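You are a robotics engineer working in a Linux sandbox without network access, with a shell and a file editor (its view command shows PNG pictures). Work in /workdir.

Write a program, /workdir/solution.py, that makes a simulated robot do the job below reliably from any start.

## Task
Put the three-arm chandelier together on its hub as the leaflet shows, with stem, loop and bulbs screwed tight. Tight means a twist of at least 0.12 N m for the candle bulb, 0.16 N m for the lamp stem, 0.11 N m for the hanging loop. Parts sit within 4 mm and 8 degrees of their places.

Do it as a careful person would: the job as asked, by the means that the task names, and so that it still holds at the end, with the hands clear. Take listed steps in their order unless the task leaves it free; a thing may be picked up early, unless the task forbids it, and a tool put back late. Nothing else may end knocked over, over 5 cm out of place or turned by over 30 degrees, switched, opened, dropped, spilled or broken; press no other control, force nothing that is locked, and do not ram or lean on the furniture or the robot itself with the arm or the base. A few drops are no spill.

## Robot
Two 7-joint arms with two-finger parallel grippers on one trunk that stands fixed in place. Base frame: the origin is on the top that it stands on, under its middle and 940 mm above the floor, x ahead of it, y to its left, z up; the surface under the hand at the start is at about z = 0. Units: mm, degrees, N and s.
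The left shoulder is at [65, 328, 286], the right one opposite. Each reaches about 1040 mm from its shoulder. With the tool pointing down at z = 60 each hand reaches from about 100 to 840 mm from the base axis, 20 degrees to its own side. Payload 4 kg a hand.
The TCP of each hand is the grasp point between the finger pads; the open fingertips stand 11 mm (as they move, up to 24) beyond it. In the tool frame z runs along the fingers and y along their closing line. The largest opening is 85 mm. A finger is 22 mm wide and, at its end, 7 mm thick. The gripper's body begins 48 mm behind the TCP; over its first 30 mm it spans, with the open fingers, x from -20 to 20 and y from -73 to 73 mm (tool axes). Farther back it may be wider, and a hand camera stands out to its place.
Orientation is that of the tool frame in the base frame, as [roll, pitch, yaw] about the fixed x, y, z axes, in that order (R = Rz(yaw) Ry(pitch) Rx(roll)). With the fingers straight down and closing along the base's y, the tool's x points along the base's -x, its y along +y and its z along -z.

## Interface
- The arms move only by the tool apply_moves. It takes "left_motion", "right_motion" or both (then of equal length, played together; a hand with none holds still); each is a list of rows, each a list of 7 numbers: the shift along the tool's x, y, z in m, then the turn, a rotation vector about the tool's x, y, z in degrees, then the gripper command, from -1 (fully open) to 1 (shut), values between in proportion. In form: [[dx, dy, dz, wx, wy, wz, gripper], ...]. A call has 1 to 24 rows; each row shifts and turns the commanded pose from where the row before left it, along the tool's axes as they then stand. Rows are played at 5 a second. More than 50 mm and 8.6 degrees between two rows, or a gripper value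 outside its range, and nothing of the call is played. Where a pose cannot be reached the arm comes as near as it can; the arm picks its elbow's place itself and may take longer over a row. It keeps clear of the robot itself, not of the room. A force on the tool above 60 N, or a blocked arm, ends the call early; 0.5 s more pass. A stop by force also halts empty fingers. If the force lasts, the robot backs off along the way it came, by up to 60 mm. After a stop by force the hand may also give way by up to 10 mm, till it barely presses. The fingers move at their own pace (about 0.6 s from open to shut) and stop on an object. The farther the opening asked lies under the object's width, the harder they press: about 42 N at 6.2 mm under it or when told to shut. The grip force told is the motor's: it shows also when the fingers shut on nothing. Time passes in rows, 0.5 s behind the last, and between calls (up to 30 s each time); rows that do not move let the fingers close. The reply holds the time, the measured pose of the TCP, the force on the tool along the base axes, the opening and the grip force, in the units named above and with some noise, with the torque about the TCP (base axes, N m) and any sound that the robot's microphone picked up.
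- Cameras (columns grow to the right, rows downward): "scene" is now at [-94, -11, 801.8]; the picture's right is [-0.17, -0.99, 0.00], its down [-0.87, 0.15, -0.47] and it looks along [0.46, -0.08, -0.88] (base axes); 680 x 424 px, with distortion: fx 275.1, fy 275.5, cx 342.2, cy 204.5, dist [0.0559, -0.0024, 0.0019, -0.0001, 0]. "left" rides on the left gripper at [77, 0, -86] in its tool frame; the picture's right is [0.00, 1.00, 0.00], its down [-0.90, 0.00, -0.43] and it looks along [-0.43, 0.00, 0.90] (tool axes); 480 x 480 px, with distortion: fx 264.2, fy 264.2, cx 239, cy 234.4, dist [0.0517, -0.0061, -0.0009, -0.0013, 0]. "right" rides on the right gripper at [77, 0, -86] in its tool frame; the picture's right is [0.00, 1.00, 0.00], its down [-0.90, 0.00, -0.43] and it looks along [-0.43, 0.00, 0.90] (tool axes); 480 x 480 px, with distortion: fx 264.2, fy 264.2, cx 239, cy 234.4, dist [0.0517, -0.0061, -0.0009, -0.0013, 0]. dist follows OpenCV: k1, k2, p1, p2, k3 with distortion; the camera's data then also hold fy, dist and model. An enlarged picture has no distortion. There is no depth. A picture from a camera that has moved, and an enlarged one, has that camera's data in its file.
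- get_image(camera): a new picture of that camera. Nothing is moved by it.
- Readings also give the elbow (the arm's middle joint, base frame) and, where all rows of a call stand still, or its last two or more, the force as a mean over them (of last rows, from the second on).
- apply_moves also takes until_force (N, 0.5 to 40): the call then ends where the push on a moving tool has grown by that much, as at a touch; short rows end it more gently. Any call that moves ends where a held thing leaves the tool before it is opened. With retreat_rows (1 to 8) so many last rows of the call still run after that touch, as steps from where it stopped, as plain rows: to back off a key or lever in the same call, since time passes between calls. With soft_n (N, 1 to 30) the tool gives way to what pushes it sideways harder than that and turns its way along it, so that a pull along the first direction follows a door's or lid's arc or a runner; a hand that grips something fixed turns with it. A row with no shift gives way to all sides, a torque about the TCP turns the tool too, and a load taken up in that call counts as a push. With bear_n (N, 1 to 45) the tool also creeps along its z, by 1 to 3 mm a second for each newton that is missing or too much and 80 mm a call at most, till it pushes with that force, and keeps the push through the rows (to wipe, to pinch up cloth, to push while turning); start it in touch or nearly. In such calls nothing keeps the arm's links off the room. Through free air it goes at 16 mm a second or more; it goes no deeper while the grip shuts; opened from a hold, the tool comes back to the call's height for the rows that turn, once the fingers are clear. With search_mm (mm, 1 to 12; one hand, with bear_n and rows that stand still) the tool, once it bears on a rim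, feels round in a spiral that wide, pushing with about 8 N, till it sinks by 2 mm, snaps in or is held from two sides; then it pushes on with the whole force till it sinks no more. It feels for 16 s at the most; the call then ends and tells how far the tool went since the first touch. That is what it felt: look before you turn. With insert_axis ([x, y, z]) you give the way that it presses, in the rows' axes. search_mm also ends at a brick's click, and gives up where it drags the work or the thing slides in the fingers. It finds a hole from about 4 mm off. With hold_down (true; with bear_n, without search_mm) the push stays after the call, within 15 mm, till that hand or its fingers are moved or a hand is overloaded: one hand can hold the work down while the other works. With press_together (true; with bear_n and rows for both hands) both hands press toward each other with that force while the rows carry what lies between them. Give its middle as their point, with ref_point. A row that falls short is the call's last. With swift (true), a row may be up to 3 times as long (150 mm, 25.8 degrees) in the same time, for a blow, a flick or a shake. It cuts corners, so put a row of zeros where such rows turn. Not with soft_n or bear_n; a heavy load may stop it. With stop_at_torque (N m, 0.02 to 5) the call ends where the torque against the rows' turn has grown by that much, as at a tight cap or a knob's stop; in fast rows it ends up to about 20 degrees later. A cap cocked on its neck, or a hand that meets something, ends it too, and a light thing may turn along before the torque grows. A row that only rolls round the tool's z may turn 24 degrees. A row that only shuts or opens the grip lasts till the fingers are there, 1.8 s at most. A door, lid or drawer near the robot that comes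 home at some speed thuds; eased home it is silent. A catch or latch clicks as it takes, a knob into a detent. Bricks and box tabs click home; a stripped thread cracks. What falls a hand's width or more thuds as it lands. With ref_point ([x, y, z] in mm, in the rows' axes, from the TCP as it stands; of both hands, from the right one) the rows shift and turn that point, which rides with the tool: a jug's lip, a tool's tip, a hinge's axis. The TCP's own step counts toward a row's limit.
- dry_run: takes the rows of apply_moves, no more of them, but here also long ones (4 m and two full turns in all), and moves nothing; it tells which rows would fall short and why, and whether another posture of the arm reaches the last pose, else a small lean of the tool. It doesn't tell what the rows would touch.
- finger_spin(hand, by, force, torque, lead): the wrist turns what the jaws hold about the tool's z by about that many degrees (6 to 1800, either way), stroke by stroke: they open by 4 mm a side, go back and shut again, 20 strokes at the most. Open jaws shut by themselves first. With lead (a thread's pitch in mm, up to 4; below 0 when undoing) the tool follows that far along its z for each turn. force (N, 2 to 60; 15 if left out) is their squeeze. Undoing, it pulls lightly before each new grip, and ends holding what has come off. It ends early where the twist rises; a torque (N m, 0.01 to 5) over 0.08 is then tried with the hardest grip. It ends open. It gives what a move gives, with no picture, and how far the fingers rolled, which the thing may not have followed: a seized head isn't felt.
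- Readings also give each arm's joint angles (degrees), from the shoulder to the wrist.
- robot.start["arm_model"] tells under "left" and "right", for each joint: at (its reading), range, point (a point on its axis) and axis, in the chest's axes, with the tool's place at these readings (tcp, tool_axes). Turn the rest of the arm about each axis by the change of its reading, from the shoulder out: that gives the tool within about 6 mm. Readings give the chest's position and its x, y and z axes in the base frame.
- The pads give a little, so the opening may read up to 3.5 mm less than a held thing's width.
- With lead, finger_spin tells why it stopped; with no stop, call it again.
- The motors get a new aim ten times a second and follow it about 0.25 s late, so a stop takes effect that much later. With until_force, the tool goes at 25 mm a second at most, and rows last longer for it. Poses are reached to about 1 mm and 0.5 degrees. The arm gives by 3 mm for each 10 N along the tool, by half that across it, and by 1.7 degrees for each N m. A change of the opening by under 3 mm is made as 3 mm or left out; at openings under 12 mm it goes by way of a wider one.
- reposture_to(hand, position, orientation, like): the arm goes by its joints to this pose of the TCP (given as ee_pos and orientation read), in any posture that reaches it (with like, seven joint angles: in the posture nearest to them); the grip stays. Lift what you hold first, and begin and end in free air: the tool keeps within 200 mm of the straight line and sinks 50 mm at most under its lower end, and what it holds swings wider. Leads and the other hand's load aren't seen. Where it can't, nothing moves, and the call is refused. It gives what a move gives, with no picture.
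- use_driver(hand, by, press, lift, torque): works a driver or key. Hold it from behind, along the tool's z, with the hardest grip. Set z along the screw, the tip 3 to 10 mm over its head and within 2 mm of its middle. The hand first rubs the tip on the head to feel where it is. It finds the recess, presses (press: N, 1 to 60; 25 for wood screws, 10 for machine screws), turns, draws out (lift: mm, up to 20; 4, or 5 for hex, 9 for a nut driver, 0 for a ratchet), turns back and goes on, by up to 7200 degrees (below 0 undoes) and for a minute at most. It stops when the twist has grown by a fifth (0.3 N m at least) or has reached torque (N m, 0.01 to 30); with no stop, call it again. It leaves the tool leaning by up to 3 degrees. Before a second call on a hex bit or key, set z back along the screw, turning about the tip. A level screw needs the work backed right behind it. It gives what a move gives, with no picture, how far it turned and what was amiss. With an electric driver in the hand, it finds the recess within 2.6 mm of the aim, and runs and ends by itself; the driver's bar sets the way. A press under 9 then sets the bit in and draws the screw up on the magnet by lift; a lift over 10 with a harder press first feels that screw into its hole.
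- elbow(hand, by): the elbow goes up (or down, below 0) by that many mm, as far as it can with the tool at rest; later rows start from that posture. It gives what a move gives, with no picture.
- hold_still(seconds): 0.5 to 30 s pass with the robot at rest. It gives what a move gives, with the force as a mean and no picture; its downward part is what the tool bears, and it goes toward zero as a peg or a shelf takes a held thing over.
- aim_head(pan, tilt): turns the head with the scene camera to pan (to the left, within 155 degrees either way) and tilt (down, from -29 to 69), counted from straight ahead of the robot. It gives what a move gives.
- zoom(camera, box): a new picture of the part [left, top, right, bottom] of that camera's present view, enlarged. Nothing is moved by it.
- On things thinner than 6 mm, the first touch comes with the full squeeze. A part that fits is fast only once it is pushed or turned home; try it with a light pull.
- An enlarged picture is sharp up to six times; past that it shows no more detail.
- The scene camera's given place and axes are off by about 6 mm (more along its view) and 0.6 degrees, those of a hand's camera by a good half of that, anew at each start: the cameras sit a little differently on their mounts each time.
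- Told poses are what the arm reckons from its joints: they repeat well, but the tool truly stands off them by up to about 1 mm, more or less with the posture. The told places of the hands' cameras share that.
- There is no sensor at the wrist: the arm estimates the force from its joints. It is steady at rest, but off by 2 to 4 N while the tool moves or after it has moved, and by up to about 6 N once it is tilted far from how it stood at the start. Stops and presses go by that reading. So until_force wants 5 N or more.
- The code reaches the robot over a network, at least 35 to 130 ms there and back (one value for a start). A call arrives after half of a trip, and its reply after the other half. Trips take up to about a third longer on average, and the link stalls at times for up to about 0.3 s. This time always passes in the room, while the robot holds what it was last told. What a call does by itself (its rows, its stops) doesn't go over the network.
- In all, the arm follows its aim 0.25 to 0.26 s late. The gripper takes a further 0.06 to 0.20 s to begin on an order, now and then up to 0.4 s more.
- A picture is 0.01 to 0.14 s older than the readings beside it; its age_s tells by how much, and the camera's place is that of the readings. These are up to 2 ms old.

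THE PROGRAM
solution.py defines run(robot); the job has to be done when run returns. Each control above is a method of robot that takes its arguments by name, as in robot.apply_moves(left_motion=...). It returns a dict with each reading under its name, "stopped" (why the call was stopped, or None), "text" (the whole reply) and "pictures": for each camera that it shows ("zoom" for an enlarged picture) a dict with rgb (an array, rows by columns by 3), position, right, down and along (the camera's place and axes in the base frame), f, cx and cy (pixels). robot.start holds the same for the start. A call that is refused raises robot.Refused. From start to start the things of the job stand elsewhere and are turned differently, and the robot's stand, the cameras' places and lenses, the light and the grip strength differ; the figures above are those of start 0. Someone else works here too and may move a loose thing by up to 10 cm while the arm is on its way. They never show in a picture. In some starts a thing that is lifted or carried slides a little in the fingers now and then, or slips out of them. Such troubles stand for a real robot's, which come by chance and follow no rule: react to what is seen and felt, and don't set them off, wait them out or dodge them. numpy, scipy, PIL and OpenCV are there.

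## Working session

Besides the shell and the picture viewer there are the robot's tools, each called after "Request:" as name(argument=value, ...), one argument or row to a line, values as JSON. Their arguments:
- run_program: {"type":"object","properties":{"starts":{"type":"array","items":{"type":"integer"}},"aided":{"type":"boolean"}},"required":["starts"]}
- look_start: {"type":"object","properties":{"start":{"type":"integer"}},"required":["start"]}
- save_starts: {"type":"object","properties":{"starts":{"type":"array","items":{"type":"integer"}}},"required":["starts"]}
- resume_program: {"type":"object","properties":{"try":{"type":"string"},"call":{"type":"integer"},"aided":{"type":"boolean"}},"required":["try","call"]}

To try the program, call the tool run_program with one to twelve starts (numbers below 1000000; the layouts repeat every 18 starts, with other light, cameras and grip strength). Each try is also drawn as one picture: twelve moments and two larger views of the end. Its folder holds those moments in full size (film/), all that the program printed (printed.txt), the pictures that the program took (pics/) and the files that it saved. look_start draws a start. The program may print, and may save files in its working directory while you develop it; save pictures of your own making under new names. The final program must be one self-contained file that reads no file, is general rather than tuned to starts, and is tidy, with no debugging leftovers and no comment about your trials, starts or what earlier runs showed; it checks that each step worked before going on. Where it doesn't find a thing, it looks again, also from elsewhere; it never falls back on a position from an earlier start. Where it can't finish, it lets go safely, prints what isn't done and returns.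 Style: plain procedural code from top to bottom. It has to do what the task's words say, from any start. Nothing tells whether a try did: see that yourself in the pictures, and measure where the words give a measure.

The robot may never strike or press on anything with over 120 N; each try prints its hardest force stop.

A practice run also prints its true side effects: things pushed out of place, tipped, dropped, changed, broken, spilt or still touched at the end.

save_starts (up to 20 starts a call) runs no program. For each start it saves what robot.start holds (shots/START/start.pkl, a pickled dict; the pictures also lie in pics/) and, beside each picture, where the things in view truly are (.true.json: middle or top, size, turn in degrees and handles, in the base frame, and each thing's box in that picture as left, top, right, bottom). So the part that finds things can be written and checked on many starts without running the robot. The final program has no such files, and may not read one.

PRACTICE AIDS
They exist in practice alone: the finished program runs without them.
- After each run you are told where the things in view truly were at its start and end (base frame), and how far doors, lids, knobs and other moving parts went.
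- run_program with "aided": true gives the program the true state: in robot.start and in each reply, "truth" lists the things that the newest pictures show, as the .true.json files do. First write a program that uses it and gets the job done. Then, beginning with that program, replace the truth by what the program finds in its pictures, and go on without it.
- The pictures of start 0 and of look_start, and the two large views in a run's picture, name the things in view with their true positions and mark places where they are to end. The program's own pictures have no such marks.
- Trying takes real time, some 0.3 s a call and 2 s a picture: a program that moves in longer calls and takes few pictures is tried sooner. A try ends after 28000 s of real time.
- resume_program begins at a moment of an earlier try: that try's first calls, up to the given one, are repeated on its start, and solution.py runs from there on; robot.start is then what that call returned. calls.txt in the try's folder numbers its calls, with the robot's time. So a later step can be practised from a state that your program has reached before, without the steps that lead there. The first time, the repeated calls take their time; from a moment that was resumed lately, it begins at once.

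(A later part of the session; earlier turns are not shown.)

Request:
run_program(
  starts=[14,15,16,17,40,42,44,45,46,55,61,72],
)

```text
start 14: the program ran to its end; ended at 1766 s after 1293 calls; force stops 0; side effects: none; picture: runs/032_start14/film.png
truly, at the start (base frame, mm): lamp arm middle [408.0, 195.0, 19.0], turned 79.0 degrees; drip cup middle [174.0, -146.0, 13.0], turned -14.0 degrees; candle sleeve middle [177.0, -365.0, 32.0], turned -129.0 degrees; lamp arm middle [214.0, 299.0, 17.0], turned 142.0 degrees; drip cup middle [308.0, -203.0, 15.0], turned -94.0 degrees; candle sleeve middle [460.0, -292.0, 32.0], turned -142.0 degrees; lamp arm middle [558.0, 229.0, 16.0], turned 75.0 degrees; drip cup middle [326.0, -275.0, 15.0], turned -16.0 degrees; candle sleeve middle [453.0, -366.0, 32.0], turned 57.0 degrees; hub cover middle [191.0, 111.0, 14.0], turned 28.0 degrees; candle bulb middle [153.0, -254.0, 19.0], turned 115.0 degrees; candle bulb middle [339.0, -376.0, 27.0], turned -99.0 degrees; candle bulb middle [540.0, -313.0, 17.0], turned -28.0 degrees; lamp stem middle [495.0, -178.0, 25.0], turned -77.0 degrees; hanging loop middle [461.0, -229.0, 17.0], turned -16.0 degrees; kettle lid middle [734.0, 484.0, 214.0], turned to -0.0 degrees (shut 0.0, open 82.0)
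truly, at the end (base frame, mm): lamp arm middle [287.0, 3.0, 101.0], turned 176.0 degrees; drip cup middle [408.0, -104.0, 98.0], turned 19.0 degrees; candle sleeve middle [408.0, -104.0, 119.0], turned 123.0 degrees; lamp arm middle [388.0, -64.0, 101.0], turned -64.0 degrees; drip cup middle [422.0, 94.0, 98.0], turned 162.0 degrees; candle sleeve middle [242.0, 6.0, 119.0], turned -97.0 degrees; lamp arm middle [396.0, 57.0, 101.0], turned 55.0 degrees; drip cup middle [242.0, 6.0, 98.0], turned -15.0 degrees; candle sleeve middle [421.0, 93.0, 119.0], turned 103.0 degrees; hub cover middle [357.0, -1.0, 98.0], turned -105.0 degrees; candle bulb middle [408.0, -104.0, 173.0], turned 177.0 degrees; candle bulb middle [242.0, 6.0, 173.0], turned 40.0 degrees; candle bulb middle [421.0, 94.0, 173.0], turned -144.0 degrees; lamp stem middle [357.0, -1.0, 162.0], turned 128.0 degrees; hanging loop middle [357.0, -1.0, 233.0], turned 41.0 degrees; mug middle [458.0, 629.0, 47.0], turned 108.0 degrees
truly, parts that move: kettle lid turns from 0 (shut) to 82 (open) degrees: -0 at the start, -0 to -0 on the way, -0 at the end; kettle switch turns from 0 (shut) to 14 (open) degrees: 0 at the start, 0 to 0 on the way, 0 at the end
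The chandelier is assembled.

start 15: the program ran to its end; ended at 1927 s after 1574 calls; force stops 0; side effects: none; picture: runs/032_start15/film.png
truly, at the start (base frame, mm): lamp arm middle [128.0, 72.0, 10.0], turned 90.0 degrees; drip cup middle [221.0, -293.0, 15.0], turned -92.0 degrees; candle sleeve middle [218.0, -368.0, 32.0], turned -92.0 degrees; lamp arm middle [316.0, 135.0, 19.0], turned 140.0 degrees; drip cup middle [322.0, -361.0, 15.0], turned 61.0 degrees; candle sleeve middle [243.0, -229.0, 23.0], turned 3.0 degrees; lamp arm middle [445.0, 30.0, 15.0], turned 93.0 degrees; drip cup middle [399.0, -299.0, 15.0], turned -92.0 degrees; candle sleeve middle [500.0, -390.0, 32.0], turned -80.0 degrees; hub cover middle [492.0, 41.0, 17.0], turned -124.0 degrees; candle bulb middle [406.0, -357.0, 26.0], turned 137.0 degrees; candle bulb middle [495.0, -449.0, 26.0], turned 175.0 degrees; lamp stem middle [542.0, -290.0, 23.0], turned 54.0 degrees; hanging loop middle [410.0, -498.0, 9.0], turned 86.0 degrees; lamp leaflet middle [709.0, -355.0, 184.0], turned -92.0 degrees; lamp hub middle [357.0, -98.0, 73.0], turned -92.0 degrees
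truly, at the end (base frame, mm): lamp arm middle [387.0, -161.0, 101.0], turned -65.0 degrees; drip cup middle [406.0, -202.0, 98.0], turned 159.0 degrees; candle sleeve middle [406.0, -202.0, 119.0], turned 160.0 degrees; lamp arm middle [287.0, -92.0, 101.0], turned 174.0 degrees; drip cup middle [243.0, -87.0, 98.0], turned -9.0 degrees; candle sleeve middle [242.0, -87.0, 119.0], turned -52.0 degrees; lamp arm middle [397.0, -40.0, 101.0], turned 55.0 degrees; drip cup middle [422.0, -4.0, 98.0], turned 36.0 degrees; candle sleeve middle [422.0, -3.0, 119.0], turned -84.0 degrees; hub cover middle [357.0, -98.0, 98.0], turned 0.0 degrees; candle bulb middle [406.0, -202.0, 173.0], turned 102.0 degrees; candle bulb middle [422.0, -3.0, 173.0], turned 160.0 degrees; candle bulb middle [242.0, -87.0, 173.0], turned 37.0 degrees; lamp stem middle [357.0, -98.0, 162.0], turned 85.0 degrees; hanging loop middle [357.0, -98.0, 233.0], turned 41.0 degrees; mug middle [458.0, 529.0, 47.0], turned 108.0 degrees
truly, parts that move: kettle lid turns from 0 (shut) to 82 (open) degrees: -0 at the start, -0 to -0 on the way, -0 at the end
Setback: no hand can get at the loop.
Setback: no hand can get at the loop.
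Setback: no hand can get at the loop.
Setback: no hand can get at the loop.
Setback: no hand can get at the loop.
The chandelier is assembled.

start 16: the program ran to its end; ended at 2151 s after 1574 calls; force stops 0; side effects: none; picture: runs/032_start16/film.png
truly, at the start (base frame, mm): lamp arm middle [236.0, 276.0, 19.0], turned -158.0 degrees; drip cup middle [529.0, -269.0, 15.0], turned 53.0 degrees; candle sleeve middle [467.0, -167.0, 32.0], turned -90.0 degrees; lamp arm middle [286.0, 264.0, 27.0], turned 23.0 degrees; drip cup middle [161.0, -269.0, 12.0], turned -74.0 degrees; candle sleeve middle [326.0, -246.0, 32.0], turned -10.0 degrees; lamp arm middle [583.0, 135.0, 10.0], turned 112.0 degrees; drip cup middle [407.0, -162.0, 15.0], turned 164.0 degrees; candle sleeve middle [430.0, -267.0, 32.0], turned -93.0 degrees; hub cover middle [328.0, 121.0, 17.0], turned -74.0 degrees; candle bulb middle [236.0, -300.0, 26.0], turned 44.0 degrees; candle bulb middle [337.0, -361.0, 26.0], turned 175.0 degrees; candle bulb middle [267.0, -360.0, 26.0], turned 156.0 degrees; lamp stem middle [506.0, -192.0, 24.0], turned 154.0 degrees; hanging loop middle [485.0, -362.0, 17.0], turned 29.0 degrees; kettle lid middle [734.0, 484.0, 214.0], turned to -0.0 degrees (shut 0.0, open 82.0)
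truly, at the end (base frame, mm): lamp arm middle [287.0, 5.0, 101.0], turned 177.0 degrees; drip cup middle [243.0, 8.0, 98.0], turned -52.0 degrees; candle sleeve middle [243.0, 7.0, 119.0], turned -42.0 degrees; lamp arm middle [397.0, 60.0, 101.0], turned 54.0 degrees; drip cup middle [409.0, -101.0, 98.0], turned -58.0 degrees; candle sleeve middle [424.0, 96.0, 119.0], turned 41.0 degrees; lamp arm middle [389.0, -61.0, 101.0], turned -64.0 degrees; drip cup middle [424.0, 95.0, 98.0], turned 91.0 degrees; candle sleeve middle [409.0, -101.0, 119.0], turned -45.0 degrees; hub cover middle [358.0, 2.0, 98.0], turned 172.0 degrees; candle bulb middle [242.0, 8.0, 173.0], turned 43.0 degrees; candle bulb middle [423.0, 96.0, 173.0], turned 38.0 degrees; candle bulb middle [409.0, -101.0, 173.0], turned 120.0 degrees; lamp stem middle [357.0, 2.0, 162.0], turned -151.0 degrees; hanging loop middle [357.0, 2.0, 233.0], turned 40.0 degrees; mug middle [458.0, 629.0, 47.0], turned 108.0 degrees
truly, parts that move: kettle lid turns from 0 (shut) to 82 (open) degrees: -0 at the start, -0 to -0 on the way, -0 at the end
Setback: the arm has slid in the fingers.
Setback: the arm slipped out of the fingers.
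Setback: the arm slipped out of the fingers.
Setback: the cover slipped out of the fingers.
The chandelier is assembled.

start 17: the program ran to its end; ended at 2449 s after 2064 calls; force stops 0; side effects: none; picture: runs/032_start17/film.png
truly, at the start (base frame, mm): lamp arm middle [100.0, 290.0, 14.0], turned -120.0 degrees; drip cup middle [177.0, -180.0, 12.0], turned 41.0 degrees; lamp arm middle [271.0, 64.0, 17.0], turned 8.0 degrees; drip cup middle [260.0, -246.0, 15.0], turned -92.0 degrees; candle sleeve middle [437.0, -187.0, 23.0], turned -117.0 degrees; lamp arm middle [335.0, 191.0, 21.0], turned 68.0 degrees; drip cup middle [473.0, -357.0, 15.0], turned 158.0 degrees; candle sleeve middle [313.0, -342.0, 32.0], turned -48.0 degrees; hub cover middle [146.0, 100.0, 17.0], turned 50.0 degrees; candle bulb middle [171.0, -249.0, 26.0], turned -8.0 degrees; candle bulb middle [302.0, -229.0, 26.0], turned 162.0 degrees; candle bulb middle [177.0, -316.0, 26.0], turned 55.0 degrees; lamp stem middle [445.0, -299.0, 25.0], turned -97.0 degrees; hanging loop middle [356.0, -447.0, 10.0], turned 87.0 degrees; lamp hub middle [307.0, -48.0, 73.0], turned -92.0 degrees; lamp jig middle [307.0, -48.0, 26.0], turned -92.0 degrees
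truly, at the end (base frame, mm): lamp arm middle [338.0, -111.0, 101.0], turned -64.0 degrees; drip cup middle [357.0, -152.0, 98.0], turned -172.0 degrees; candle sleeve middle [370.0, 48.0, 119.0], turned 63.0 degrees; lamp arm middle [345.0, 10.0, 101.0], turned 56.0 degrees; drip cup middle [370.0, 47.0, 98.0], turned -49.0 degrees; candle sleeve middle [192.0, -42.0, 119.0], turned -69.0 degrees; lamp arm middle [237.0, -44.0, 101.0], turned 177.0 degrees; drip cup middle [192.0, -41.0, 98.0], turned -88.0 degrees; candle sleeve middle [357.0, -151.0, 119.0], turned 1.0 degrees; hub cover middle [307.0, -48.0, 98.0], turned -18.0 degrees; candle bulb middle [357.0, -151.0, 173.0], turned 162.0 degrees; candle bulb middle [192.0, -42.0, 173.0], turned 133.0 degrees; candle bulb middle [371.0, 48.0, 173.0], turned -85.0 degrees; lamp stem middle [307.0, -48.0, 162.0], turned -49.0 degrees; hanging loop middle [307.0, -48.0, 233.0], turned 43.0 degrees; mug middle [408.0, 579.0, 47.0], turned 108.0 degrees
truly, parts that move: kettle lid turns from 0 (shut) to 82 (open) degrees: -0 at the start, -0 to -0 on the way, -0 at the end
Setback: the right arm did not arrive: it fell short.
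Setback: the arm has slid in the fingers.
Setback: the stem has slid in the fingers.
Setback: no hand can get at the loop.
Setback: no hand can get at the loop.
Setback: no hand can get at the loop.
Setback: no hand can get at the loop.
Setback: no hand can get at the loop.
Setback: no hand can get at the loop.
Setback: no hand can get at the loop.
Setback: no hand can get at the loop.
Setback: the loop slipped out of the fingers.
Setback: the cup slipped out of the fingers.
Setback: the cup has slid in the fingers.
Setback: the sleeve has slid in the fingers.
Setback: the bulb has slid in the fingers.
Setback: the bulb has slid in the fingers.
Setback: the bulb has slid in the fingers.
The chandelier is assembled.

start 40: the program ran to its end; ended at 1856 s after 1345 calls; force stops 0; side effects: none; picture: runs/032_start40/film.png
truly, at the start (base frame, mm): lamp arm middle [365.0, 170.0, 19.0], turned -169.0 degrees; drip cup middle [216.0, -141.0, 15.0], turned 174.0 degrees; candle sleeve middle [498.0, -155.0, 32.0], turned -21.0 degrees; lamp arm middle [355.0, 410.0, 10.0], turned -20.0 degrees; drip cup middle [539.0, -283.0, 14.0], turned -180.0 degrees; candle sleeve middle [158.0, -275.0, 23.0], turned 66.0 degrees; lamp arm middle [545.0, 174.0, 15.0], turned 177.0 degrees; drip cup middle [436.0, -351.0, 15.0], turned -65.0 degrees; candle sleeve middle [336.0, -102.0, 13.0], turned -4.0 degrees; hub cover middle [271.0, 119.0, 17.0], turned 10.0 degrees; candle bulb middle [278.0, -293.0, 26.0], turned -42.0 degrees; candle bulb middle [342.0, -218.0, 26.0], turned 17.0 degrees; candle bulb middle [378.0, -400.0, 17.0], turned -79.0 degrees; lamp stem middle [533.0, -212.0, 25.0], turned -42.0 degrees; hanging loop middle [335.0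, -317.0, 17.0], turned 51.0 degrees; lamp hub middle [357.0, 2.0, 73.0], turned -92.0 degrees
truly, at the end (base frame, mm): lamp arm middle [289.0, 6.0, 101.0], turned 172.0 degrees; drip cup middle [244.0, 12.0, 98.0], turned -55.0 degrees; candle sleeve middle [425.0, 91.0, 119.0], turned 34.0 degrees; lamp arm middle [387.0, -65.0, 101.0], turned -66.0 degrees; drip cup middle [405.0, -106.0, 98.0], turned 48.0 degrees; candle sleeve middle [406.0, -106.0, 119.0], turned -75.0 degrees; lamp arm middle [399.0, 55.0, 101.0], turned 54.0 degrees; drip cup middle [425.0, 91.0, 98.0], turned -28.0 degrees; candle sleeve middle [244.0, 12.0, 119.0], turned 47.0 degrees; hub cover middle [358.0, -1.0, 98.0], turned -77.0 degrees; candle bulb middle [405.0, -106.0, 173.0], turned 102.0 degrees; candle bulb middle [425.0, 92.0, 173.0], turned 159.0 degrees; candle bulb middle [244.0, 12.0, 173.0], turned 6.0 degrees; lamp stem middle [358.0, -2.0, 162.0], turned 77.0 degrees; hanging loop middle [358.0, -1.0, 233.0], turned 40.0 degrees; mug middle [458.0, 629.0, 47.0], turned 108.0 degrees
truly, parts that move: kettle lid turns from 0 (shut) to 82 (open) degrees: -0 at the start, -0 to -0 on the way, -0 at the end
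Setback: the arm has slid in the fingers.
Setback: the arm has slid in the fingers.
Setback: the loop has slid in the fingers.
The chandelier is assembled.

start 42: the program ran to its end; ended at 1735 s after 1306 calls; force stops 0; side effects: none; picture: runs/032_start42/film.png
truly, at the start (base frame, mm): lamp arm middle [148.0, 390.0, 10.0], turned 42.0 degrees; drip cup middle [477.0, -299.0, 15.0], turned -157.0 degrees; candle sleeve middle [177.0, -274.0, 32.0], turned 8.0 degrees; lamp arm middle [374.0, 125.0, 17.0], turned -175.0 degrees; drip cup middle [310.0, -196.0, 15.0], turned -92.0 degrees; candle sleeve middle [242.0, -219.0, 32.0], turned -105.0 degrees; lamp arm middle [365.0, 342.0, 23.0], turned 46.0 degrees; drip cup middle [167.0, -127.0, 11.0], turned 89.0 degrees; candle sleeve middle [242.0, -366.0, 32.0], turned -80.0 degrees; hub cover middle [211.0, 125.0, 15.0], turned 166.0 degrees; candle bulb middle [255.0, -307.0, 26.0], turned 36.0 degrees; candle bulb middle [340.0, -348.0, 34.0], turned -32.0 degrees; candle bulb middle [467.0, -410.0, 17.0], turned -27.0 degrees; lamp stem middle [446.0, -179.0, 25.0], turned 29.0 degrees; hanging loop middle [514.0, -220.0, 17.0], turned 147.0 degrees; lamp hub middle [357.0, 2.0, 73.0], turned -92.0 degrees
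truly, at the end (base frame, mm): lamp arm middle [388.0, -62.0, 101.0], turned -65.0 degrees; drip cup middle [424.0, 94.0, 98.0], turned -80.0 degrees; candle sleeve middle [407.0, -103.0, 119.0], turned -44.0 degrees; lamp arm middle [397.0, 58.0, 101.0], turned 54.0 degrees; drip cup middle [243.0, 8.0, 98.0], turned -119.0 degrees; candle sleeve middle [243.0, 8.0, 119.0], turned 114.0 degrees; lamp arm middle [287.0, 5.0, 101.0], turned 176.0 degrees; drip cup middle [407.0, -103.0, 98.0], turned 148.0 degrees; candle sleeve middle [424.0, 94.0, 119.0], turned 161.0 degrees; hub cover middle [357.0, 1.0, 98.0], turned 106.0 degrees; candle bulb middle [242.0, 8.0, 173.0], turned 84.0 degrees; candle bulb middle [407.0, -103.0, 173.0], turned 99.0 degrees; candle bulb middle [424.0, 94.0, 173.0], turned -88.0 degrees; lamp stem middle [357.0, 0.0, 162.0], turned 93.0 degrees; hanging loop middle [357.0, 0.0, 233.0], turned 32.0 degrees; mug middle [458.0, 629.0, 47.0], turned 108.0 degrees
truly, parts that move: kettle lid turns from 0 (shut) to 82 (open) degrees: -0 at the start, -0 to -0 on the way, -0 at the end
The chandelier is assembled.

start 44: the program ran to its end; ended at 1723 s after 1275 calls; force stops 0; side effects: none; picture: runs/032_start44/film.png
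truly, at the start (base frame, mm): lamp arm middle [107.0, 56.0, 10.0], turned 81.0 degrees; drip cup middle [412.0, -386.0, 15.0], turned -142.0 degrees; candle sleeve middle [241.0, -354.0, 32.0], turned 133.0 degrees; lamp arm middle [365.0, 186.0, 60.0], turned -88.0 degrees; drip cup middle [316.0, -267.0, 15.0], turned 139.0 degrees; candle sleeve middle [342.0, -494.0, 23.0], turned -15.0 degrees; lamp arm middle [470.0, 190.0, 60.0], turned -88.0 degrees; drip cup middle [403.0, -254.0, 15.0], turned -85.0 degrees; candle sleeve middle [526.0, -289.0, 32.0], turned 178.0 degrees; hub cover middle [445.0, 65.0, 17.0], turned -157.0 degrees; candle bulb middle [303.0, -385.0, 26.0], turned 87.0 degrees; candle bulb middle [429.0, -515.0, 17.0], turned -61.0 degrees; lamp stem middle [514.0, -451.0, 25.0], turned 45.0 degrees; hanging loop middle [546.0, -388.0, 12.0], turned 99.0 degrees; lamp hub middle [357.0, -98.0, 73.0], turned -92.0 degrees; lamp jig middle [357.0, -98.0, 26.0], turned -92.0 degrees
truly, at the end (base frame, mm): lamp arm middle [388.0, -161.0, 101.0], turned -64.0 degrees; drip cup middle [243.0, -87.0, 98.0], turned -127.0 degrees; candle sleeve middle [408.0, -201.0, 119.0], turned 17.0 degrees; lamp arm middle [287.0, -92.0, 101.0], turned 174.0 degrees; drip cup middle [426.0, -6.0, 98.0], turned -175.0 degrees; candle sleeve middle [243.0, -87.0, 119.0], turned -62.0 degrees; lamp arm middle [398.0, -42.0, 101.0], turned 53.0 degrees; drip cup middle [408.0, -202.0, 98.0], turned 96.0 degrees; candle sleeve middle [425.0, -5.0, 119.0], turned -169.0 degrees; hub cover middle [357.0, -97.0, 98.0], turned 23.0 degrees; candle bulb middle [407.0, -202.0, 173.0], turned -84.0 degrees; candle bulb middle [426.0, -6.0, 173.0], turned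 99.0 degrees; candle bulb middle [243.0, -87.0, 173.0], turned 53.0 degrees; lamp stem middle [357.0, -98.0, 162.0], turned 41.0 degrees; hanging loop middle [357.0, -98.0, 233.0], turned 35.0 degrees; mug middle [458.0, 529.0, 47.0], turned 108.0 degrees
truly, parts that move: kettle lid turns from 0 (shut) to 82 (open) degrees: -0 at the start, -0 to -0 on the way, -0 at the end
Setback: the loop has slid in the fingers.
The chandelier is assembled.

start 45: the program ran to its end; ended at 1817 s after 1392 calls; force stops 0; side effects: none; picture: runs/032_start45/film.png
truly, at the start (base frame, mm): lamp arm middle [202.0, 141.0, 19.0], turned 121.0 degrees; drip cup middle [201.0, -335.0, 15.0], turned 101.0 degrees; lamp arm middle [334.0, 108.0, 19.0], turned 144.0 degrees; drip cup middle [459.0, -464.0, 15.0], turned 87.0 degrees; candle sleeve middle [342.0, -354.0, 32.0], turned -24.0 degrees; lamp arm middle [190.0, 202.0, 19.0], turned -71.0 degrees; drip cup middle [398.0, -280.0, 15.0], turned -5.0 degrees; candle sleeve middle [265.0, -383.0, 32.0], turned 165.0 degrees; hub cover middle [530.0, 18.0, 17.0], turned -173.0 degrees; candle bulb middle [249.0, -470.0, 26.0], turned 122.0 degrees; candle bulb middle [397.0, -410.0, 26.0], turned 103.0 degrees; candle bulb middle [275.0, -284.0, 26.0], turned 7.0 degrees; lamp stem middle [448.0, -194.0, 16.0], turned -59.0 degrees; hanging loop middle [523.0, -441.0, 16.0], turned -132.0 degrees; lamp hub middle [357.0, -98.0, 73.0], turned -92.0 degrees; tumbler middle [482.0, 358.0, 46.0], turned -92.0 degrees
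truly, at the end (base frame, mm): lamp arm middle [390.0, -160.0, 101.0], turned -62.0 degrees; drip cup middle [410.0, -199.0, 98.0], turned -41.0 degrees; candle sleeve middle [411.0, -199.0, 119.0], turned -49.0 degrees; lamp arm middle [395.0, -39.0, 101.0], turned 57.0 degrees; drip cup middle [419.0, -2.0, 98.0], turned 114.0 degrees; candle sleeve middle [419.0, -1.0, 119.0], turned 25.0 degrees; lamp arm middle [287.0, -96.0, 101.0], turned 178.0 degrees; drip cup middle [242.0, -94.0, 98.0], turned -3.0 degrees; candle sleeve middle [242.0, -94.0, 119.0], turned 86.0 degrees; hub cover middle [358.0, -98.0, 98.0], turned 176.0 degrees; candle bulb middle [411.0, -200.0, 173.0], turned 140.0 degrees; candle bulb middle [242.0, -94.0, 173.0], turned 161.0 degrees; candle bulb middle [419.0, -1.0, 173.0], turned 147.0 degrees; lamp stem middle [357.0, -98.0, 162.0], turned -137.0 degrees; hanging loop middle [357.0, -98.0, 233.0], turned 42.0 degrees; mug middle [458.0, 529.0, 47.0], turned 108.0 degrees
truly, parts that move: kettle lid turns from 0 (shut) to 82 (open) degrees: -0 at the start, -0 to -0 on the way, -0 at the end
Setback: the fingers missed the cup.
The chandelier is assembled.

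start 46: the program ran to its end; ended at 1852 s after 1414 calls; force stops 0; side effects: none; picture: runs/032_start46/film.png
truly, at the start (base frame, mm): lamp arm middle [110.0, 240.0, 10.0], turned -76.0 degrees; drip cup middle [227.0, -229.0, 12.0], turned -26.0 degrees; candle sleeve middle [201.0, -298.0, 32.0], turned -71.0 degrees; lamp arm middle [583.0, 55.0, 13.0], turned 143.0 degrees; drip cup middle [330.0, -314.0, 15.0], turned 81.0 degrees; candle sleeve middle [558.0, -318.0, 13.0], turned -93.0 degrees; lamp arm middle [481.0, 254.0, 19.0], turned 179.0 degrees; drip cup middle [410.0, -358.0, 15.0], turned 132.0 degrees; hub cover middle [404.0, 149.0, 17.0], turned -88.0 degrees; candle bulb middle [219.0, -381.0, 26.0], turned -82.0 degrees; candle bulb middle [209.0, -466.0, 52.0], turned 128.0 degrees; candle bulb middle [401.0, -261.0, 26.0], turned -41.0 degrees; lamp stem middle [442.0, -448.0, 25.0], turned -10.0 degrees; hanging loop middle [512.0, -415.0, 17.0], turned -136.0 degrees; lamp hub middle [357.0, -98.0, 73.0], turned -92.0 degrees; lamp jig middle [357.0, -98.0, 26.0], turned -92.0 degrees
truly, at the end (base frame, mm): lamp arm middle [387.0, -163.0, 101.0], turned -64.0 degrees; drip cup middle [241.0, -92.0, 98.0], turned 131.0 degrees; candle sleeve middle [421.0, -6.0, 119.0], turned -132.0 degrees; lamp arm middle [286.0, -96.0, 101.0], turned 176.0 degrees; drip cup middle [421.0, -6.0, 98.0], turned 30.0 degrees; candle sleeve middle [407.0, -203.0, 119.0], turned -68.0 degrees; lamp arm middle [395.0, -43.0, 101.0], turned 55.0 degrees; drip cup middle [407.0, -203.0, 98.0], turned -172.0 degrees; candle sleeve middle [240.0, -92.0, 119.0], turned 125.0 degrees; hub cover middle [356.0, -101.0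, 98.0], turned 94.0 degrees; candle bulb middle [241.0, -92.0, 173.0], turned 71.0 degrees; candle bulb middle [421.0, -6.0, 173.0], turned -62.0 degrees; candle bulb middle [407.0, -203.0, 173.0], turned 120.0 degrees; lamp stem middle [356.0, -100.0, 162.0], turned 25.0 degrees; hanging loop middle [356.0, -100.0, 233.0], turned 42.0 degrees; mug middle [458.0, 529.0, 47.0], turned 108.0 degrees
truly, parts that move: kettle lid turns from 0 (shut) to 82 (open) degrees: -0 at the start, -0 to -0 on the way, -0 at the end
Setback: the sleeve has slid in the fingers.
Setback: the sleeve has moved.
The chandelier is assembled.

start 55: the program ran to its end; ended at 1724 s after 1312 calls; force stops 0; side effects: none; picture: runs/032_start55/film.png
truly, at the start (base frame, mm): lamp arm middle [158.0, 104.0, 17.0], turned 122.0 degrees; drip cup middle [228.0, -260.0, 15.0], turned -79.0 degrees; candle sleeve middle [163.0, -262.0, 23.0], turned -42.0 degrees; lamp arm middle [276.0, 214.0, 36.0], turned -170.0 degrees; drip cup middle [154.0, -460.0, 12.0], turned 45.0 degrees; candle sleeve middle [363.0, -387.0, 32.0], turned 177.0 degrees; lamp arm middle [423.0, -35.0, 16.0], turned 16.0 degrees; drip cup middle [408.0, -251.0, 15.0], turned 51.0 degrees; candle sleeve middle [460.0, -444.0, 32.0], turned -3.0 degrees; hub cover middle [333.0, 84.0, 17.0], turned 174.0 degrees; candle bulb middle [307.0, -381.0, 26.0], turned -31.0 degrees; candle bulb middle [133.0, -281.0, 17.0], turned 173.0 degrees; candle bulb middle [505.0, -371.0, 26.0], turned -136.0 degrees; lamp stem middle [502.0, -453.0, 25.0], turned 120.0 degrees; hanging loop middle [438.0, -360.0, 17.0], turned 77.0 degrees; lamp hub middle [357.0, -98.0, 73.0], turned -92.0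 degrees
truly, at the end (base frame, mm): lamp arm middle [287.0, -93.0, 101.0], turned 176.0 degrees; drip cup middle [424.0, -5.0, 98.0], turned -125.0 degrees; candle sleeve middle [403.0, -203.0, 119.0], turned -104.0 degrees; lamp arm middle [386.0, -162.0, 101.0], turned -67.0 degrees; drip cup middle [403.0, -203.0, 98.0], turned -22.0 degrees; candle sleeve middle [242.0, -90.0, 119.0], turned -131.0 degrees; lamp arm middle [398.0, -41.0, 101.0], turned 54.0 degrees; drip cup middle [243.0, -90.0, 98.0], turned 66.0 degrees; candle sleeve middle [424.0, -5.0, 119.0], turned 64.0 degrees; hub cover middle [357.0, -97.0, 98.0], turned 99.0 degrees; candle bulb middle [242.0, -90.0, 173.0], turned -143.0 degrees; candle bulb middle [404.0, -204.0, 173.0], turned 40.0 degrees; candle bulb middle [424.0, -5.0, 173.0], turned -128.0 degrees; lamp stem middle [357.0, -98.0, 162.0], turned 126.0 degrees; hanging loop middle [357.0, -98.0, 233.0], turned 31.0 degrees; mug middle [458.0, 529.0, 47.0], turned 108.0 degrees
truly, parts that move: kettle lid turns from 0 (shut) to 82 (open) degrees: -0 at the start, -0 to -0 on the way, -0 at the end
Setback: the loop has slid in the fingers.
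Setback: the bulb has slid in the fingers.
The chandelier is assembled.

start 61: the program ran to its end; ended at 2181 s after 1554 calls; force stops 0; side effects: none; picture: runs/032_start61/film.png
truly, at the start (base frame, mm): lamp arm middle [323.0, 224.0, 19.0], turned -10.0 degrees; drip cup middle [219.0, -153.0, 15.0], turned 93.0 degrees; candle sleeve middle [393.0, -275.0, 32.0], turned 131.0 degrees; lamp arm middle [137.0, 365.0, 13.0], turned -63.0 degrees; drip cup middle [399.0, -143.0, 14.0], turned 97.0 degrees; candle sleeve middle [472.0, -111.0, 13.0], turned -178.0 degrees; lamp arm middle [439.0, 175.0, 19.0], turned 58.0 degrees; drip cup middle [335.0, -266.0, 15.0], turned -179.0 degrees; candle sleeve middle [556.0, -255.0, 13.0], turned -92.0 degrees; hub cover middle [201.0, 214.0, 17.0], turned 96.0 degrees; candle bulb middle [136.0, -253.0, 17.0], turned 132.0 degrees; candle bulb middle [466.0, -312.0, 26.0], turned 122.0 degrees; candle bulb middle [516.0, -123.0, 17.0], turned 152.0 degrees; lamp stem middle [349.0, -397.0, 17.0], turned -94.0 degrees; hanging loop middle [530.0, -311.0, 13.0], turned -134.0 degrees; lamp hub middle [357.0, 2.0, 73.0], turned -92.0 degrees
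truly, at the end (base frame, mm): lamp arm middle [285.0, 7.0, 101.0], turned 175.0 degrees; drip cup middle [240.0, 10.0, 98.0], turned -138.0 degrees; candle sleeve middle [422.0, 94.0, 119.0], turned 178.0 degrees; lamp arm middle [385.0, -62.0, 101.0], turned -64.0 degrees; drip cup middle [404.0, -102.0, 98.0], turned 105.0 degrees; candle sleeve middle [404.0, -102.0, 119.0], turned -79.0 degrees; lamp arm middle [396.0, 58.0, 101.0], turned 53.0 degrees; drip cup middle [422.0, 94.0, 98.0], turned -139.0 degrees; candle sleeve middle [240.0, 10.0, 119.0], turned -98.0 degrees; hub cover middle [354.0, 2.0, 98.0], turned 38.0 degrees; candle bulb middle [405.0, -102.0, 173.0], turned -6.0 degrees; candle bulb middle [423.0, 94.0, 173.0], turned 159.0 degrees; candle bulb middle [240.0, 11.0, 173.0], turned 63.0 degrees; lamp stem middle [354.0, 1.0, 162.0], turned -88.0 degrees; hanging loop middle [354.0, 1.0, 233.0], turned 37.0 degrees; mug middle [458.0, 629.0, 47.0], turned 108.0 degrees
truly, parts that move: kettle lid turns from 0 (shut) to 82 (open) degrees: -0 at the start, -0 to -0 on the way, -0 at the end
Setback: the arm has slid in the fingers.
Setback: the loop has slid in the fingers.
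Setback: the cup slipped out of the fingers.
Setback: the cup has slid in the fingers.
Setback: the sleeve has moved.
The chandelier is assembled.

start 72: the program ran to its end; ended at 1842 s after 1536 calls; force stops 0; side effects: none; picture: runs/032_start72/film.png
truly, at the start (base frame, mm): lamp arm middle [188.0, 143.0, 14.0], turned 137.0 degrees; drip cup middle [163.0, -206.0, 12.0], turned 111.0 degrees; candle sleeve middle [171.0, -390.0, 23.0], turned -168.0 degrees; lamp arm middle [343.0, 225.0, 23.0], turned 49.0 degrees; drip cup middle [310.0, -196.0, 15.0], turned -92.0 degrees; candle sleeve middle [274.0, -131.0, 23.0], turned 148.0 degrees; lamp arm middle [601.0, 117.0, 10.0], turned 123.0 degrees; drip cup middle [389.0, -137.0, 12.0], turned 137.0 degrees; candle sleeve middle [557.0, -233.0, 13.0], turned -92.0 degrees; hub cover middle [421.0, 309.0, 17.0], turned -9.0 degrees; candle bulb middle [420.0, -244.0, 26.0], turned -120.0 degrees; candle bulb middle [297.0, -286.0, 26.0], turned 93.0 degrees; candle bulb middle [504.0, -347.0, 26.0], turned -72.0 degrees; lamp stem middle [497.0, -161.0, 25.0], turned 115.0 degrees; hanging loop middle [441.0, -306.0, 17.0], turned -101.0 degrees; lamp hub middle [357.0, 2.0, 73.0], turned -92.0 degrees
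truly, at the end (base frame, mm): lamp arm middle [285.0, 7.0, 101.0], turned 175.0 degrees; drip cup middle [423.0, 95.0, 98.0], turned 24.0 degrees; candle sleeve middle [422.0, 95.0, 119.0], turned 128.0 degrees; lamp arm middle [396.0, 59.0, 101.0], turned 54.0 degrees; drip cup middle [240.0, 11.0, 98.0], turned -2.0 degrees; candle sleeve middle [241.0, 11.0, 119.0], turned -174.0 degrees; lamp arm middle [384.0, -62.0, 101.0], turned -67.0 degrees; drip cup middle [402.0, -103.0, 98.0], turned 157.0 degrees; candle sleeve middle [402.0, -103.0, 119.0], turned -131.0 degrees; hub cover middle [355.0, 3.0, 98.0], turned 117.0 degrees; candle bulb middle [422.0, 95.0, 173.0], turned 78.0 degrees; candle bulb middle [402.0, -103.0, 173.0], turned 39.0 degrees; candle bulb middle [240.0, 11.0, 173.0], turned -81.0 degrees; lamp stem middle [355.0, 2.0, 162.0], turned 86.0 degrees; hanging loop middle [355.0, 2.0, 233.0], turned 35.0 degrees; mug middle [458.0, 629.0, 47.0], turned 108.0 degrees
truly, parts that move: kettle lid turns from 0 (shut) to 82 (open) degrees: -0 at the start, -0 to -0 on the way, -0 at the end
Setback: the arm has slid in the fingers.
Setback: the loop has slid in the fingers.
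Setback: the sleeve has slid in the fingers.
Setback: the sleeve has slid in the fingers.
Setback: the bulb has slid in the fingers.
The chandelier is assembled.
```

View /workdir/runs/032_start17/film.png

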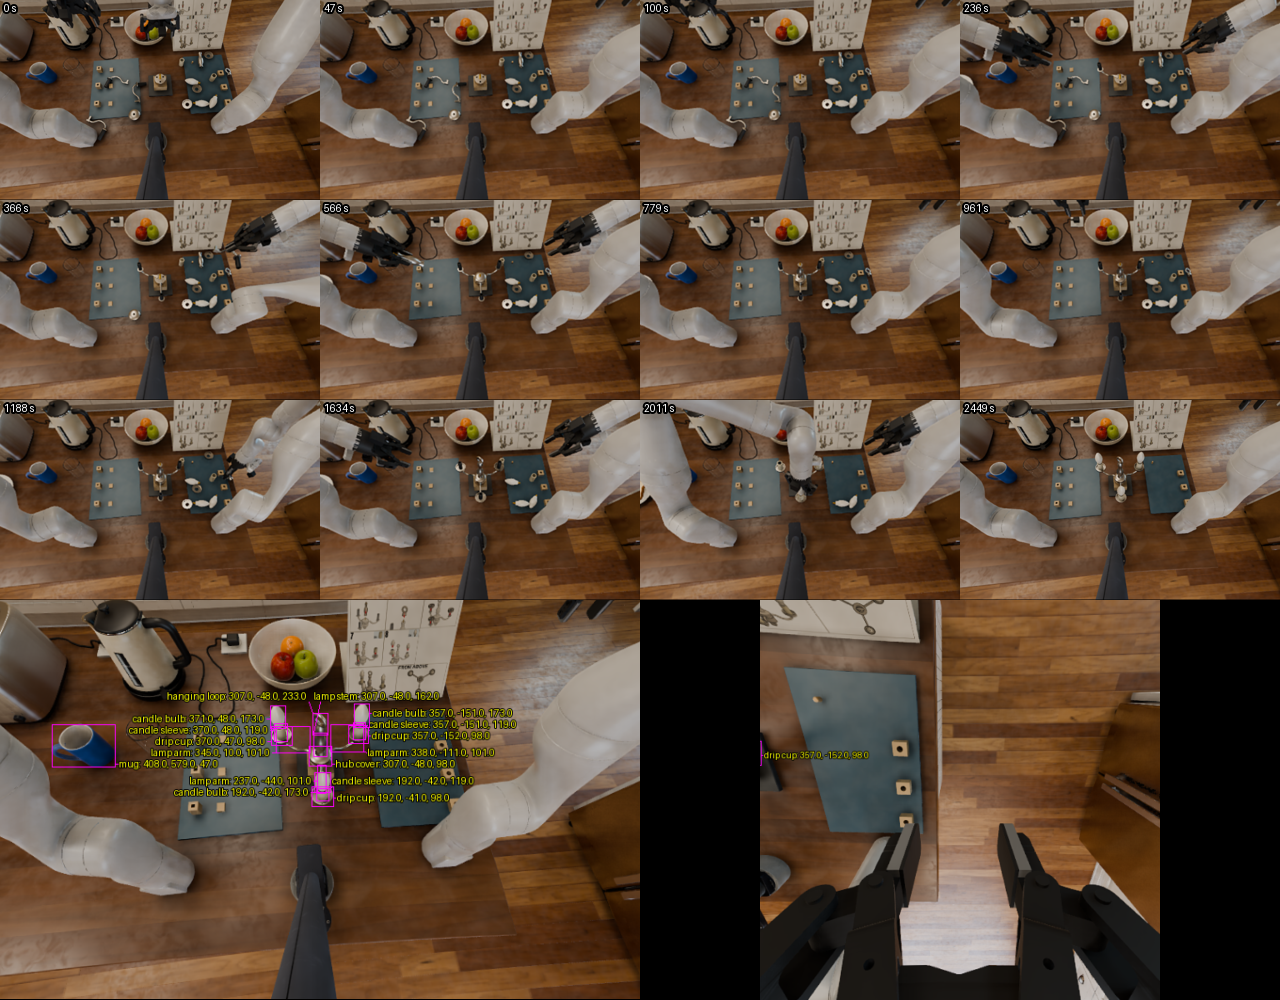

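```bash
cd /workdir && ls runs/032_start17 runs/032_start17/film | head -50 && head -c 1500 runs/032_start17/calls.txt && echo && tail -c 1500 runs/032_start17/calls.txt; df -h . | tail -1
```

```text
runs/032_start17:
calls.txt
film
film.png
pics
printed.txt
solution.py

runs/032_start17/film:
00_0s.png
01_47s.png
02_100s.png
03_236s.png
04_366s.png
05_566s.png
06_779s.png
07_961s.png
08_1188s.png
09_1634s.png
10_2011s.png
11_2449s.png
1 0.1 s dry_run
2 5.0 s apply_moves
3 6.4 s apply_moves
4 6.4 s dry_run
5 11.4 s apply_moves
6 12.7 s apply_moves
7 12.8 s zoom
8 13.6 s dry_run
9 17.5 s apply_moves
10 17.6 s zoom
11 17.7 s dry_run
12 19.9 s apply_moves
13 19.9 s zoom
14 20.1 s dry_run
15 24.6 s apply_moves
16 24.7 s zoom
17 24.9 s dry_run
18 29.4 s apply_moves
19 29.5 s zoom
20 29.9 s dry_run
21 32.9 s apply_moves
22 32.9 s zoom
23 33.2 s dry_run
24 36.5 s apply_moves
25 36.6 s zoom
26 36.9 s dry_run
27 41.6 s apply_moves
28 41.6 s zoom
29 42.0 s dry_run
30 46.6 s apply_moves
31 46.6 s dry_run
32 50.2 s apply_moves
33 50.2 s zoom
34 50.3 s dry_run
35 52.5 s apply_moves
36 52.5 s zoom
37 52.7 s dry_run
38 57.2 s apply_moves
39 57.3 s zoom
40 57.5 s dry_run
41 62.1 s apply_moves
42 62.1 s zoom
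43 62.3 s dry_run
44 65.3 s apply_moves
45 65.3 s zoom
46 65.6 s dry_run
47 70.2 s apply_moves
48 70.2 s zoom
49 70.5 s dry_run
50 75.3 s apply_moves
51 75.4 s zoom
52 75.8 s dry_run
53 79.9 s apply_moves
54 86.0 s reposture_to
55 86.0 s dry_run
56 88.5 s apply_moves
57 88.6 s zoom
58 88.7 s dry_run
59 90.8 s apply_moves
60 90.8 s zoom
61 90.9 s dry_run
62 93.2 s apply_moves
63 93.3 s zoom
64 93.3 s dry_run
65 95.3 s apply_moves
66 95.3 s zoom
67 95.4 s dry_run
68 97.3 s apply_moves
69 97.4 s zoom
70 97.5 s dry_run
71 99.8 s apply_moves
72 99.8 s zoom
73 99.9 s dry_run
74 102.3 s apply_moves
75 102.3 s zoom
76 102.4 s dry_run
77 104.8 s apply_moves
78 104.8 s zoom
79 104.8 s dry_run
80 107.4 s apply_moves
81 107.4 s dry

2004 2326.6 s zoom
2005 2326.6 s zoom
2006 2326.7 s zoom
2007 2331.6 s apply_moves
2008 2332.6 s apply_moves
2009 2333.5 s apply_moves
2010 2338.1 s apply_moves
2011 2339.7 s apply_moves
2012 2344.3 s apply_moves
2013 2345.4 s apply_moves
2014 2349.9 s apply_moves
2015 2351.4 s apply_moves
2016 2358.3 s apply_moves
2017 2359.3 s apply_moves
2018 2363.8 s apply_moves
2019 2365.9 s apply_moves
2020 2370.4 s apply_moves
2021 2371.6 s apply_moves
2022 2376.1 s apply_moves
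2023 2377.6 s apply_moves
2024 2382.5 s apply_moves
2025 2383.4 s apply_moves
2026 2388.0 s apply_moves
2027 2389.6 s apply_moves
2028 2394.2 s apply_moves
2029 2395.1 s apply_moves
2030 2399.7 s apply_moves
2031 2401.1 s apply_moves
2032 2406.1 s apply_moves
2033 2407.0 s apply_moves
2034 2407.9 s apply_moves
2035 2408.9 s apply_moves
2036 2410.2 s apply_moves
2037 2414.8 s apply_moves
2038 2416.4 s apply_moves
2039 2417.3 s apply_moves
2040 2418.3 s apply_moves
2041 2419.4 s apply_moves
2042 2421.1 s apply_moves
2043 2422.0 s apply_moves
2044 2423.0 s apply_moves
2045 2424.1 s apply_moves
2046 2425.1 s apply_moves
2047 2426.0 s apply_moves
2048 2426.9 s apply_moves
2049 2428.4 s apply_moves
2050 2429.3 s apply_moves
2051 2430.7 s apply_moves
2052 2432.4 s apply_moves
2053 2432.5 s zoom
2054 2432.5 s dry_run
2055 2437.9 s apply_moves
2056 2439.8 s apply_moves
2057 2439.9 s zoom
2058 2439.9 s zoom
2059 2440.0 s zoom
2060 2440.6 s dry_run
2061 2444.6 s apply_moves
2062 2444.6 s dry_run
2063 2448.6 s apply_moves
/dev/vda        252G  5.3G   76G   7% /
```

```bash
cd /workdir && cat src/70_mount* src/90_run* 2>/dev/null || ls src
```

```text
# ---------------------------------------------------------------- fitting parts to the lamp
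# A joint: the kind of the parent, the seat on it, and the heights over the seat at which the part
# clears the parent and at which it comes to rest, on the seat or on the start of its thread.
# A thread: its pitch, the twist that counts as tight, the turn of a stroke and the opening between strokes.

JOINTS = {"arm": ("hub", (SLOT_RADIUS, 0, 0.8), 19.2, 0.3), "cover": ("hub", (0, 0, 8.6), 31.4, 0),
          "stem": ("hub", (0, 0, 23.6), 16.4, 4.4), "loop": ("stem", (0, 0, 100.5), 11.5, 3.8),
          "cup": ("arm", (SOCKET_X, 0, 9.2), 51.8, 0), "sleeve": ("arm", (SOCKET_X, 0, 13.1), 47.9, 0),
          "bulb": ("arm", (SOCKET_X, 0, 47.2), 13.8, 7.2)}
THREADS = {"stem": (1.5, 0.16, 150, 42), "loop": (1.25, 0.11, 180, 52), "bulb": (2.5, 0.12, 150, 45)}
THREAD_TURN = 1080


def next_joint(kind):
    """The parent for the next part of this kind, and the seat in the parent's frame."""
    parent_kind, place, _, _ = JOINTS[kind]
    n = len(known("fitted", kind))
    if kind == "arm":
        return link["hub"], turn(Z, 120 * n) @ shift(*place)
    return known("fitted", parent_kind)[n], shift(*place)


def bring_over(hand, part, parent, seat):
    """Takes a hand to over a part's seat; gives the seat turned to where the hand has the most room."""
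    kind, grip = part["kind"], part["grip"]
    _, _, stroke, opening = THREADS.get(kind, (0, 0, 0, part["width"] + 10))
    points = cloud(around(bodies(part), carry(parent["pose"], seat[:3, 3]), 260))
    easy = X - 1.2 * OUTWARD[hand]
    options = []
    for yaw in (0,) if kind == "arm" else range(0, 360, 10):
        tools = [parent["pose"] @ seat @ turn(Z, yaw - a) @ grip for a in range(0, stroke + 1, 30)]
        room = min(hand_gap(tool, opening, points, HOVER) for tool in tools)
        strain = max(angle_between(tool[:3, 0], easy) for tool in tools) / 60 + tools[0][:3, 2] @ OUTWARD[hand] * 3
        options.append((min(crowding(room, 20), 8 - room) + strain, yaw, tools))
    for _, yaw, tools in sorted(options, key=lambda option: option[0])[:12]:
        if go_to(hand, shift(0, 0, JOINTS[kind][2] + 25) @ tools[0], *tools):
            return seat @ turn(Z, yaw)
    raise Trouble(f"the {hand} arm cannot bring the {kind} to its seat")


def feel_in(hand, way):
    """Lets a hand feel round for the hole, and push its load in along a way."""
    state = hands[hand]
    play(hand, [state["aim"]] * 2, bear_n=10, search_mm=3, insert_axis=(way @ state["aim"][:3, :3]).tolist())
    state["aim"] = state["tool"]


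def insert(hand, parent, seat):
    """Lowers a hand's load onto its seat in stages, looking after each where it has got to."""
    part = hands[hand]["load"]
    kind, planned, blocked = part["kind"], part["grip"], None
    _, _, clear, touch = JOINTS[kind]
    for _ in range(12):
        views = all_views(part["pose"][:3, 3] + 5 * Z, 130)
        T, base = measure(hand, views, part, parent)
        check_grip(hand, T, planned)
        x, y, rise = carry(inverse(base @ seat), T[:3, 3])
        off, line = np.hypot(x, y), base @ seat
        if off < 2.5 and rise < touch + 1.5:
            relocate(parent, base)
            return
        if off < 2.5 and blocked and rise < clear + 2:
            feel_in(hand, -base[:3, 2])
            blocked = None
            continue
        if off < 2.5 and rise < clear - 3:
            heights, line = np.arange(touch - 1, rise, 3)[::-1], line @ shift(x / 2, y / 2, 0)
        elif off < 1.2 and clear + 4 < rise < clear + 10:
            heights = np.arange(clear + 3, clear - 6, -2)
        else:
            heights = [clear + 14, clear + 10, clear + 7]
        goals = [line @ shift(0, 0, height) @ part["grip"] for height in heights]
        blocked = play(hand, sweep(hands[hand]["aim"], goals[0], stride=8) + goals[1:] + goals[-1:],
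                       **(dict(until_force=6) if heights[-1] < clear else {}))
        blocked = blocked or apart(hands[hand]["tool"], goals[-1])[0] > 2
    raise Trouble(f"the {kind} does not go onto its seat")


def regain(hand, part, parent, seat):
    """Grips a part again that has slipped out near its seat, if it has fallen onto it."""
    kind = part["kind"]
    seat = bring_over(hand, part, parent, seat)
    part["pose"] = expected = parent["pose"] @ seat @ shift(0, 0, JOINTS[kind][3])
    part["pose"], _ = measure(hand, all_views(middle(kind, expected), 150), part, parent)
    if apart(part["pose"], expected)[0] > 4 or angle_between(part["pose"][:3, 2], Z) > 12:
        raise Trouble(f"the {kind} has not fallen onto its seat")
    reach_into(hand, part["pose"] @ part["grip"], kind)
    take_hold(hand, part, part["grip"], part["width"])
    glide(hand, frame(expected[:3, 2], part["pose"][:3, 0], part["pose"][:3, 3]) @ part["grip"])


def screw(hand, part):
    """Turns a part that rests on its thread, stroke by stroke; tells whether it got tight. The fingers end open.

    The jig would turn along with a tight part, so the last stretch is done in small steps. The torque reading is
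    rough: a twist counts as far as it shows against the idle readings and is gone when the fingers open, and what
    the last few steps show beyond the needed twist has to add up to well over the noise.
    """
    state, kind, axis = hands[hand], part["kind"], part["pose"]
    pitch, needed, stroke, opening = THREADS[kind]
    hold = inverse(axis) @ state["aim"]
    upright = turn(Z, np.degrees(np.arctan2(hold[1, 0], hold[0, 0]))) @ grips(kind)[0][0]
    turned, at, idle, proofs = 0.0, 0.0, [state["torque"][2]], {}

    def path(by):
        return [axis @ turn(Z, -at - a) @ shift(0, 0, -pitch * min(turned + max(a, 0), THREAD_TURN) / 360) @ hold
                for a in [*np.linspace(0, by, int(abs(by) / 8.1) + 2)[1:], by]]

    while turned < 1.5 * THREAD_TURN:
        step = min(stroke - at, 3 if proofs else max(THREAD_TURN - 45 - turned, 6))
        if play(hand, path(step), **(dict(stop_at_torque=0.3) if step > 6 else {})):
            step = np.clip(step + roll_between(path(step)[-1], state["aim"]), 0.2, step)
        turned, at, held = turned + step, at + step, state["torque"][2]
        proofs = {angle: excess for angle, excess in proofs.items() if angle > turned - 16}
        if held - np.median(idle) > needed + 0.02 or at > stroke - 3:
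            let_go(hand, opening)
            idle.append(state["torque"][2])
            excess = held - max(np.median(idle), idle[-1]) - needed
            if excess > 0.02:
                proofs[turned] = excess
            if sum(proofs.values()) > (0.25 if turned > THREAD_TURN - 60 else 0.45):
                return True
            if at > stroke - 3:
                if hold is not upright:
                    hold = upright
                    glide(hand, path(0)[-1], 5)
                play(hand, path(-stroke))
                at -= stroke
            take_hold(hand, part, hold, part["width"])
    let_go(hand, opening)
    return False


def sits_right(hand, part, parent, seat):
    """Whether a part that the hand has let go of is on its seat, as seen from close by and from both sides."""
    centre = middle(part["kind"], part["pose"])
    views = [snap(hand, centre, 150)]
    persist(3, watch, hand)
    try:
        part["pose"], base = measure(hand, views + all_views(centre, 170), part, parent)
    except Trouble:
        forget(part)
        return False
    relocate(parent, base)
    error = inverse(base @ seat) @ part["pose"]
    return np.linalg.norm(error[:3, 3]) < 3.2 and angle_between(error[:3, 2], Z) < 7


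def mount(hand):
    """Fits a hand's load to the lamp."""
    state = hands[hand]
    part = state["load"]
    kind, tight = part["kind"], False
    parent, seat = next_joint(kind)
    both_watch()
    follow_lamp(hand, parent)
    try:
        try:
            insert(hand, parent, bring_over(hand, part, parent, seat))
        except Dropped as mishap:
            print(f"Setback: {mishap}.")
            regain(hand, part, parent, seat)
        if kind in THREADS:
            tight = screw(hand, part)
        else:
            let_go(hand, part["width"] + 10)
    finally:
        if state["load"]:
            rise = (parent["pose"] @ seat - part["pose"])[2, 3] + JOINTS[kind][2] + 25
            glide(hand, shift(0, 0, max(rise, 0)) @ state["aim"], 5, until_force=12)
        else:
            glide(hand, state["aim"] @ shift(0, 0, -70), 15)
    seated = sits_right(hand, part, parent, seat)
    if kind in THREADS and tight != seated:
        raise Deadlock(f"the {kind} {'has jammed off its seat' if tight else 'does not get tight'}")
    if not seated:
        raise Trouble(f"the {kind} does not sit right")
    part.update(state="fitted", parent=parent)


# ---------------------------------------------------------------- the job

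def holder():
    return next((hand for hand in HANDS if hands[hand]["load"]), None)


def add_part(kind):
    """Takes the next part of this kind from wherever it now is to its place in the lamp."""
    if not holder():
        if link["stale"] or not known("loose", kind):
            survey()
        if not known("loose", kind):
            raise Trouble(f"no loose {kind} is to be seen")
        pick(known("loose", kind))
    part = hands[holder()]["load"]
    upright = ready(part["kind"], part["grip"], part["width"])
    part["setbacks"] += 1
    if part["kind"] != kind or part["setbacks"] > 3 or not (upright or takers(kind, part["grip"], part["width"])):
        put_down(holder())
        raise Trouble(f"the {part['kind']} had to be put down")
    if not upright:
        hand_over(holder())
    mount(holder())


def finish():
    if holder():
        put_down(holder())
    clear_hands()


def run(robot):
    connect(robot)
    to_do = list(PARTS)
    if persist(3, get_bearings):
        while to_do and persist(14, add_part, to_do[0]):
            to_do.pop(0)
    persist(3, finish)
    print(f"Not done, these parts are not fitted: {', '.join(to_do)}." if to_do else "The chandelier is assembled.")
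```

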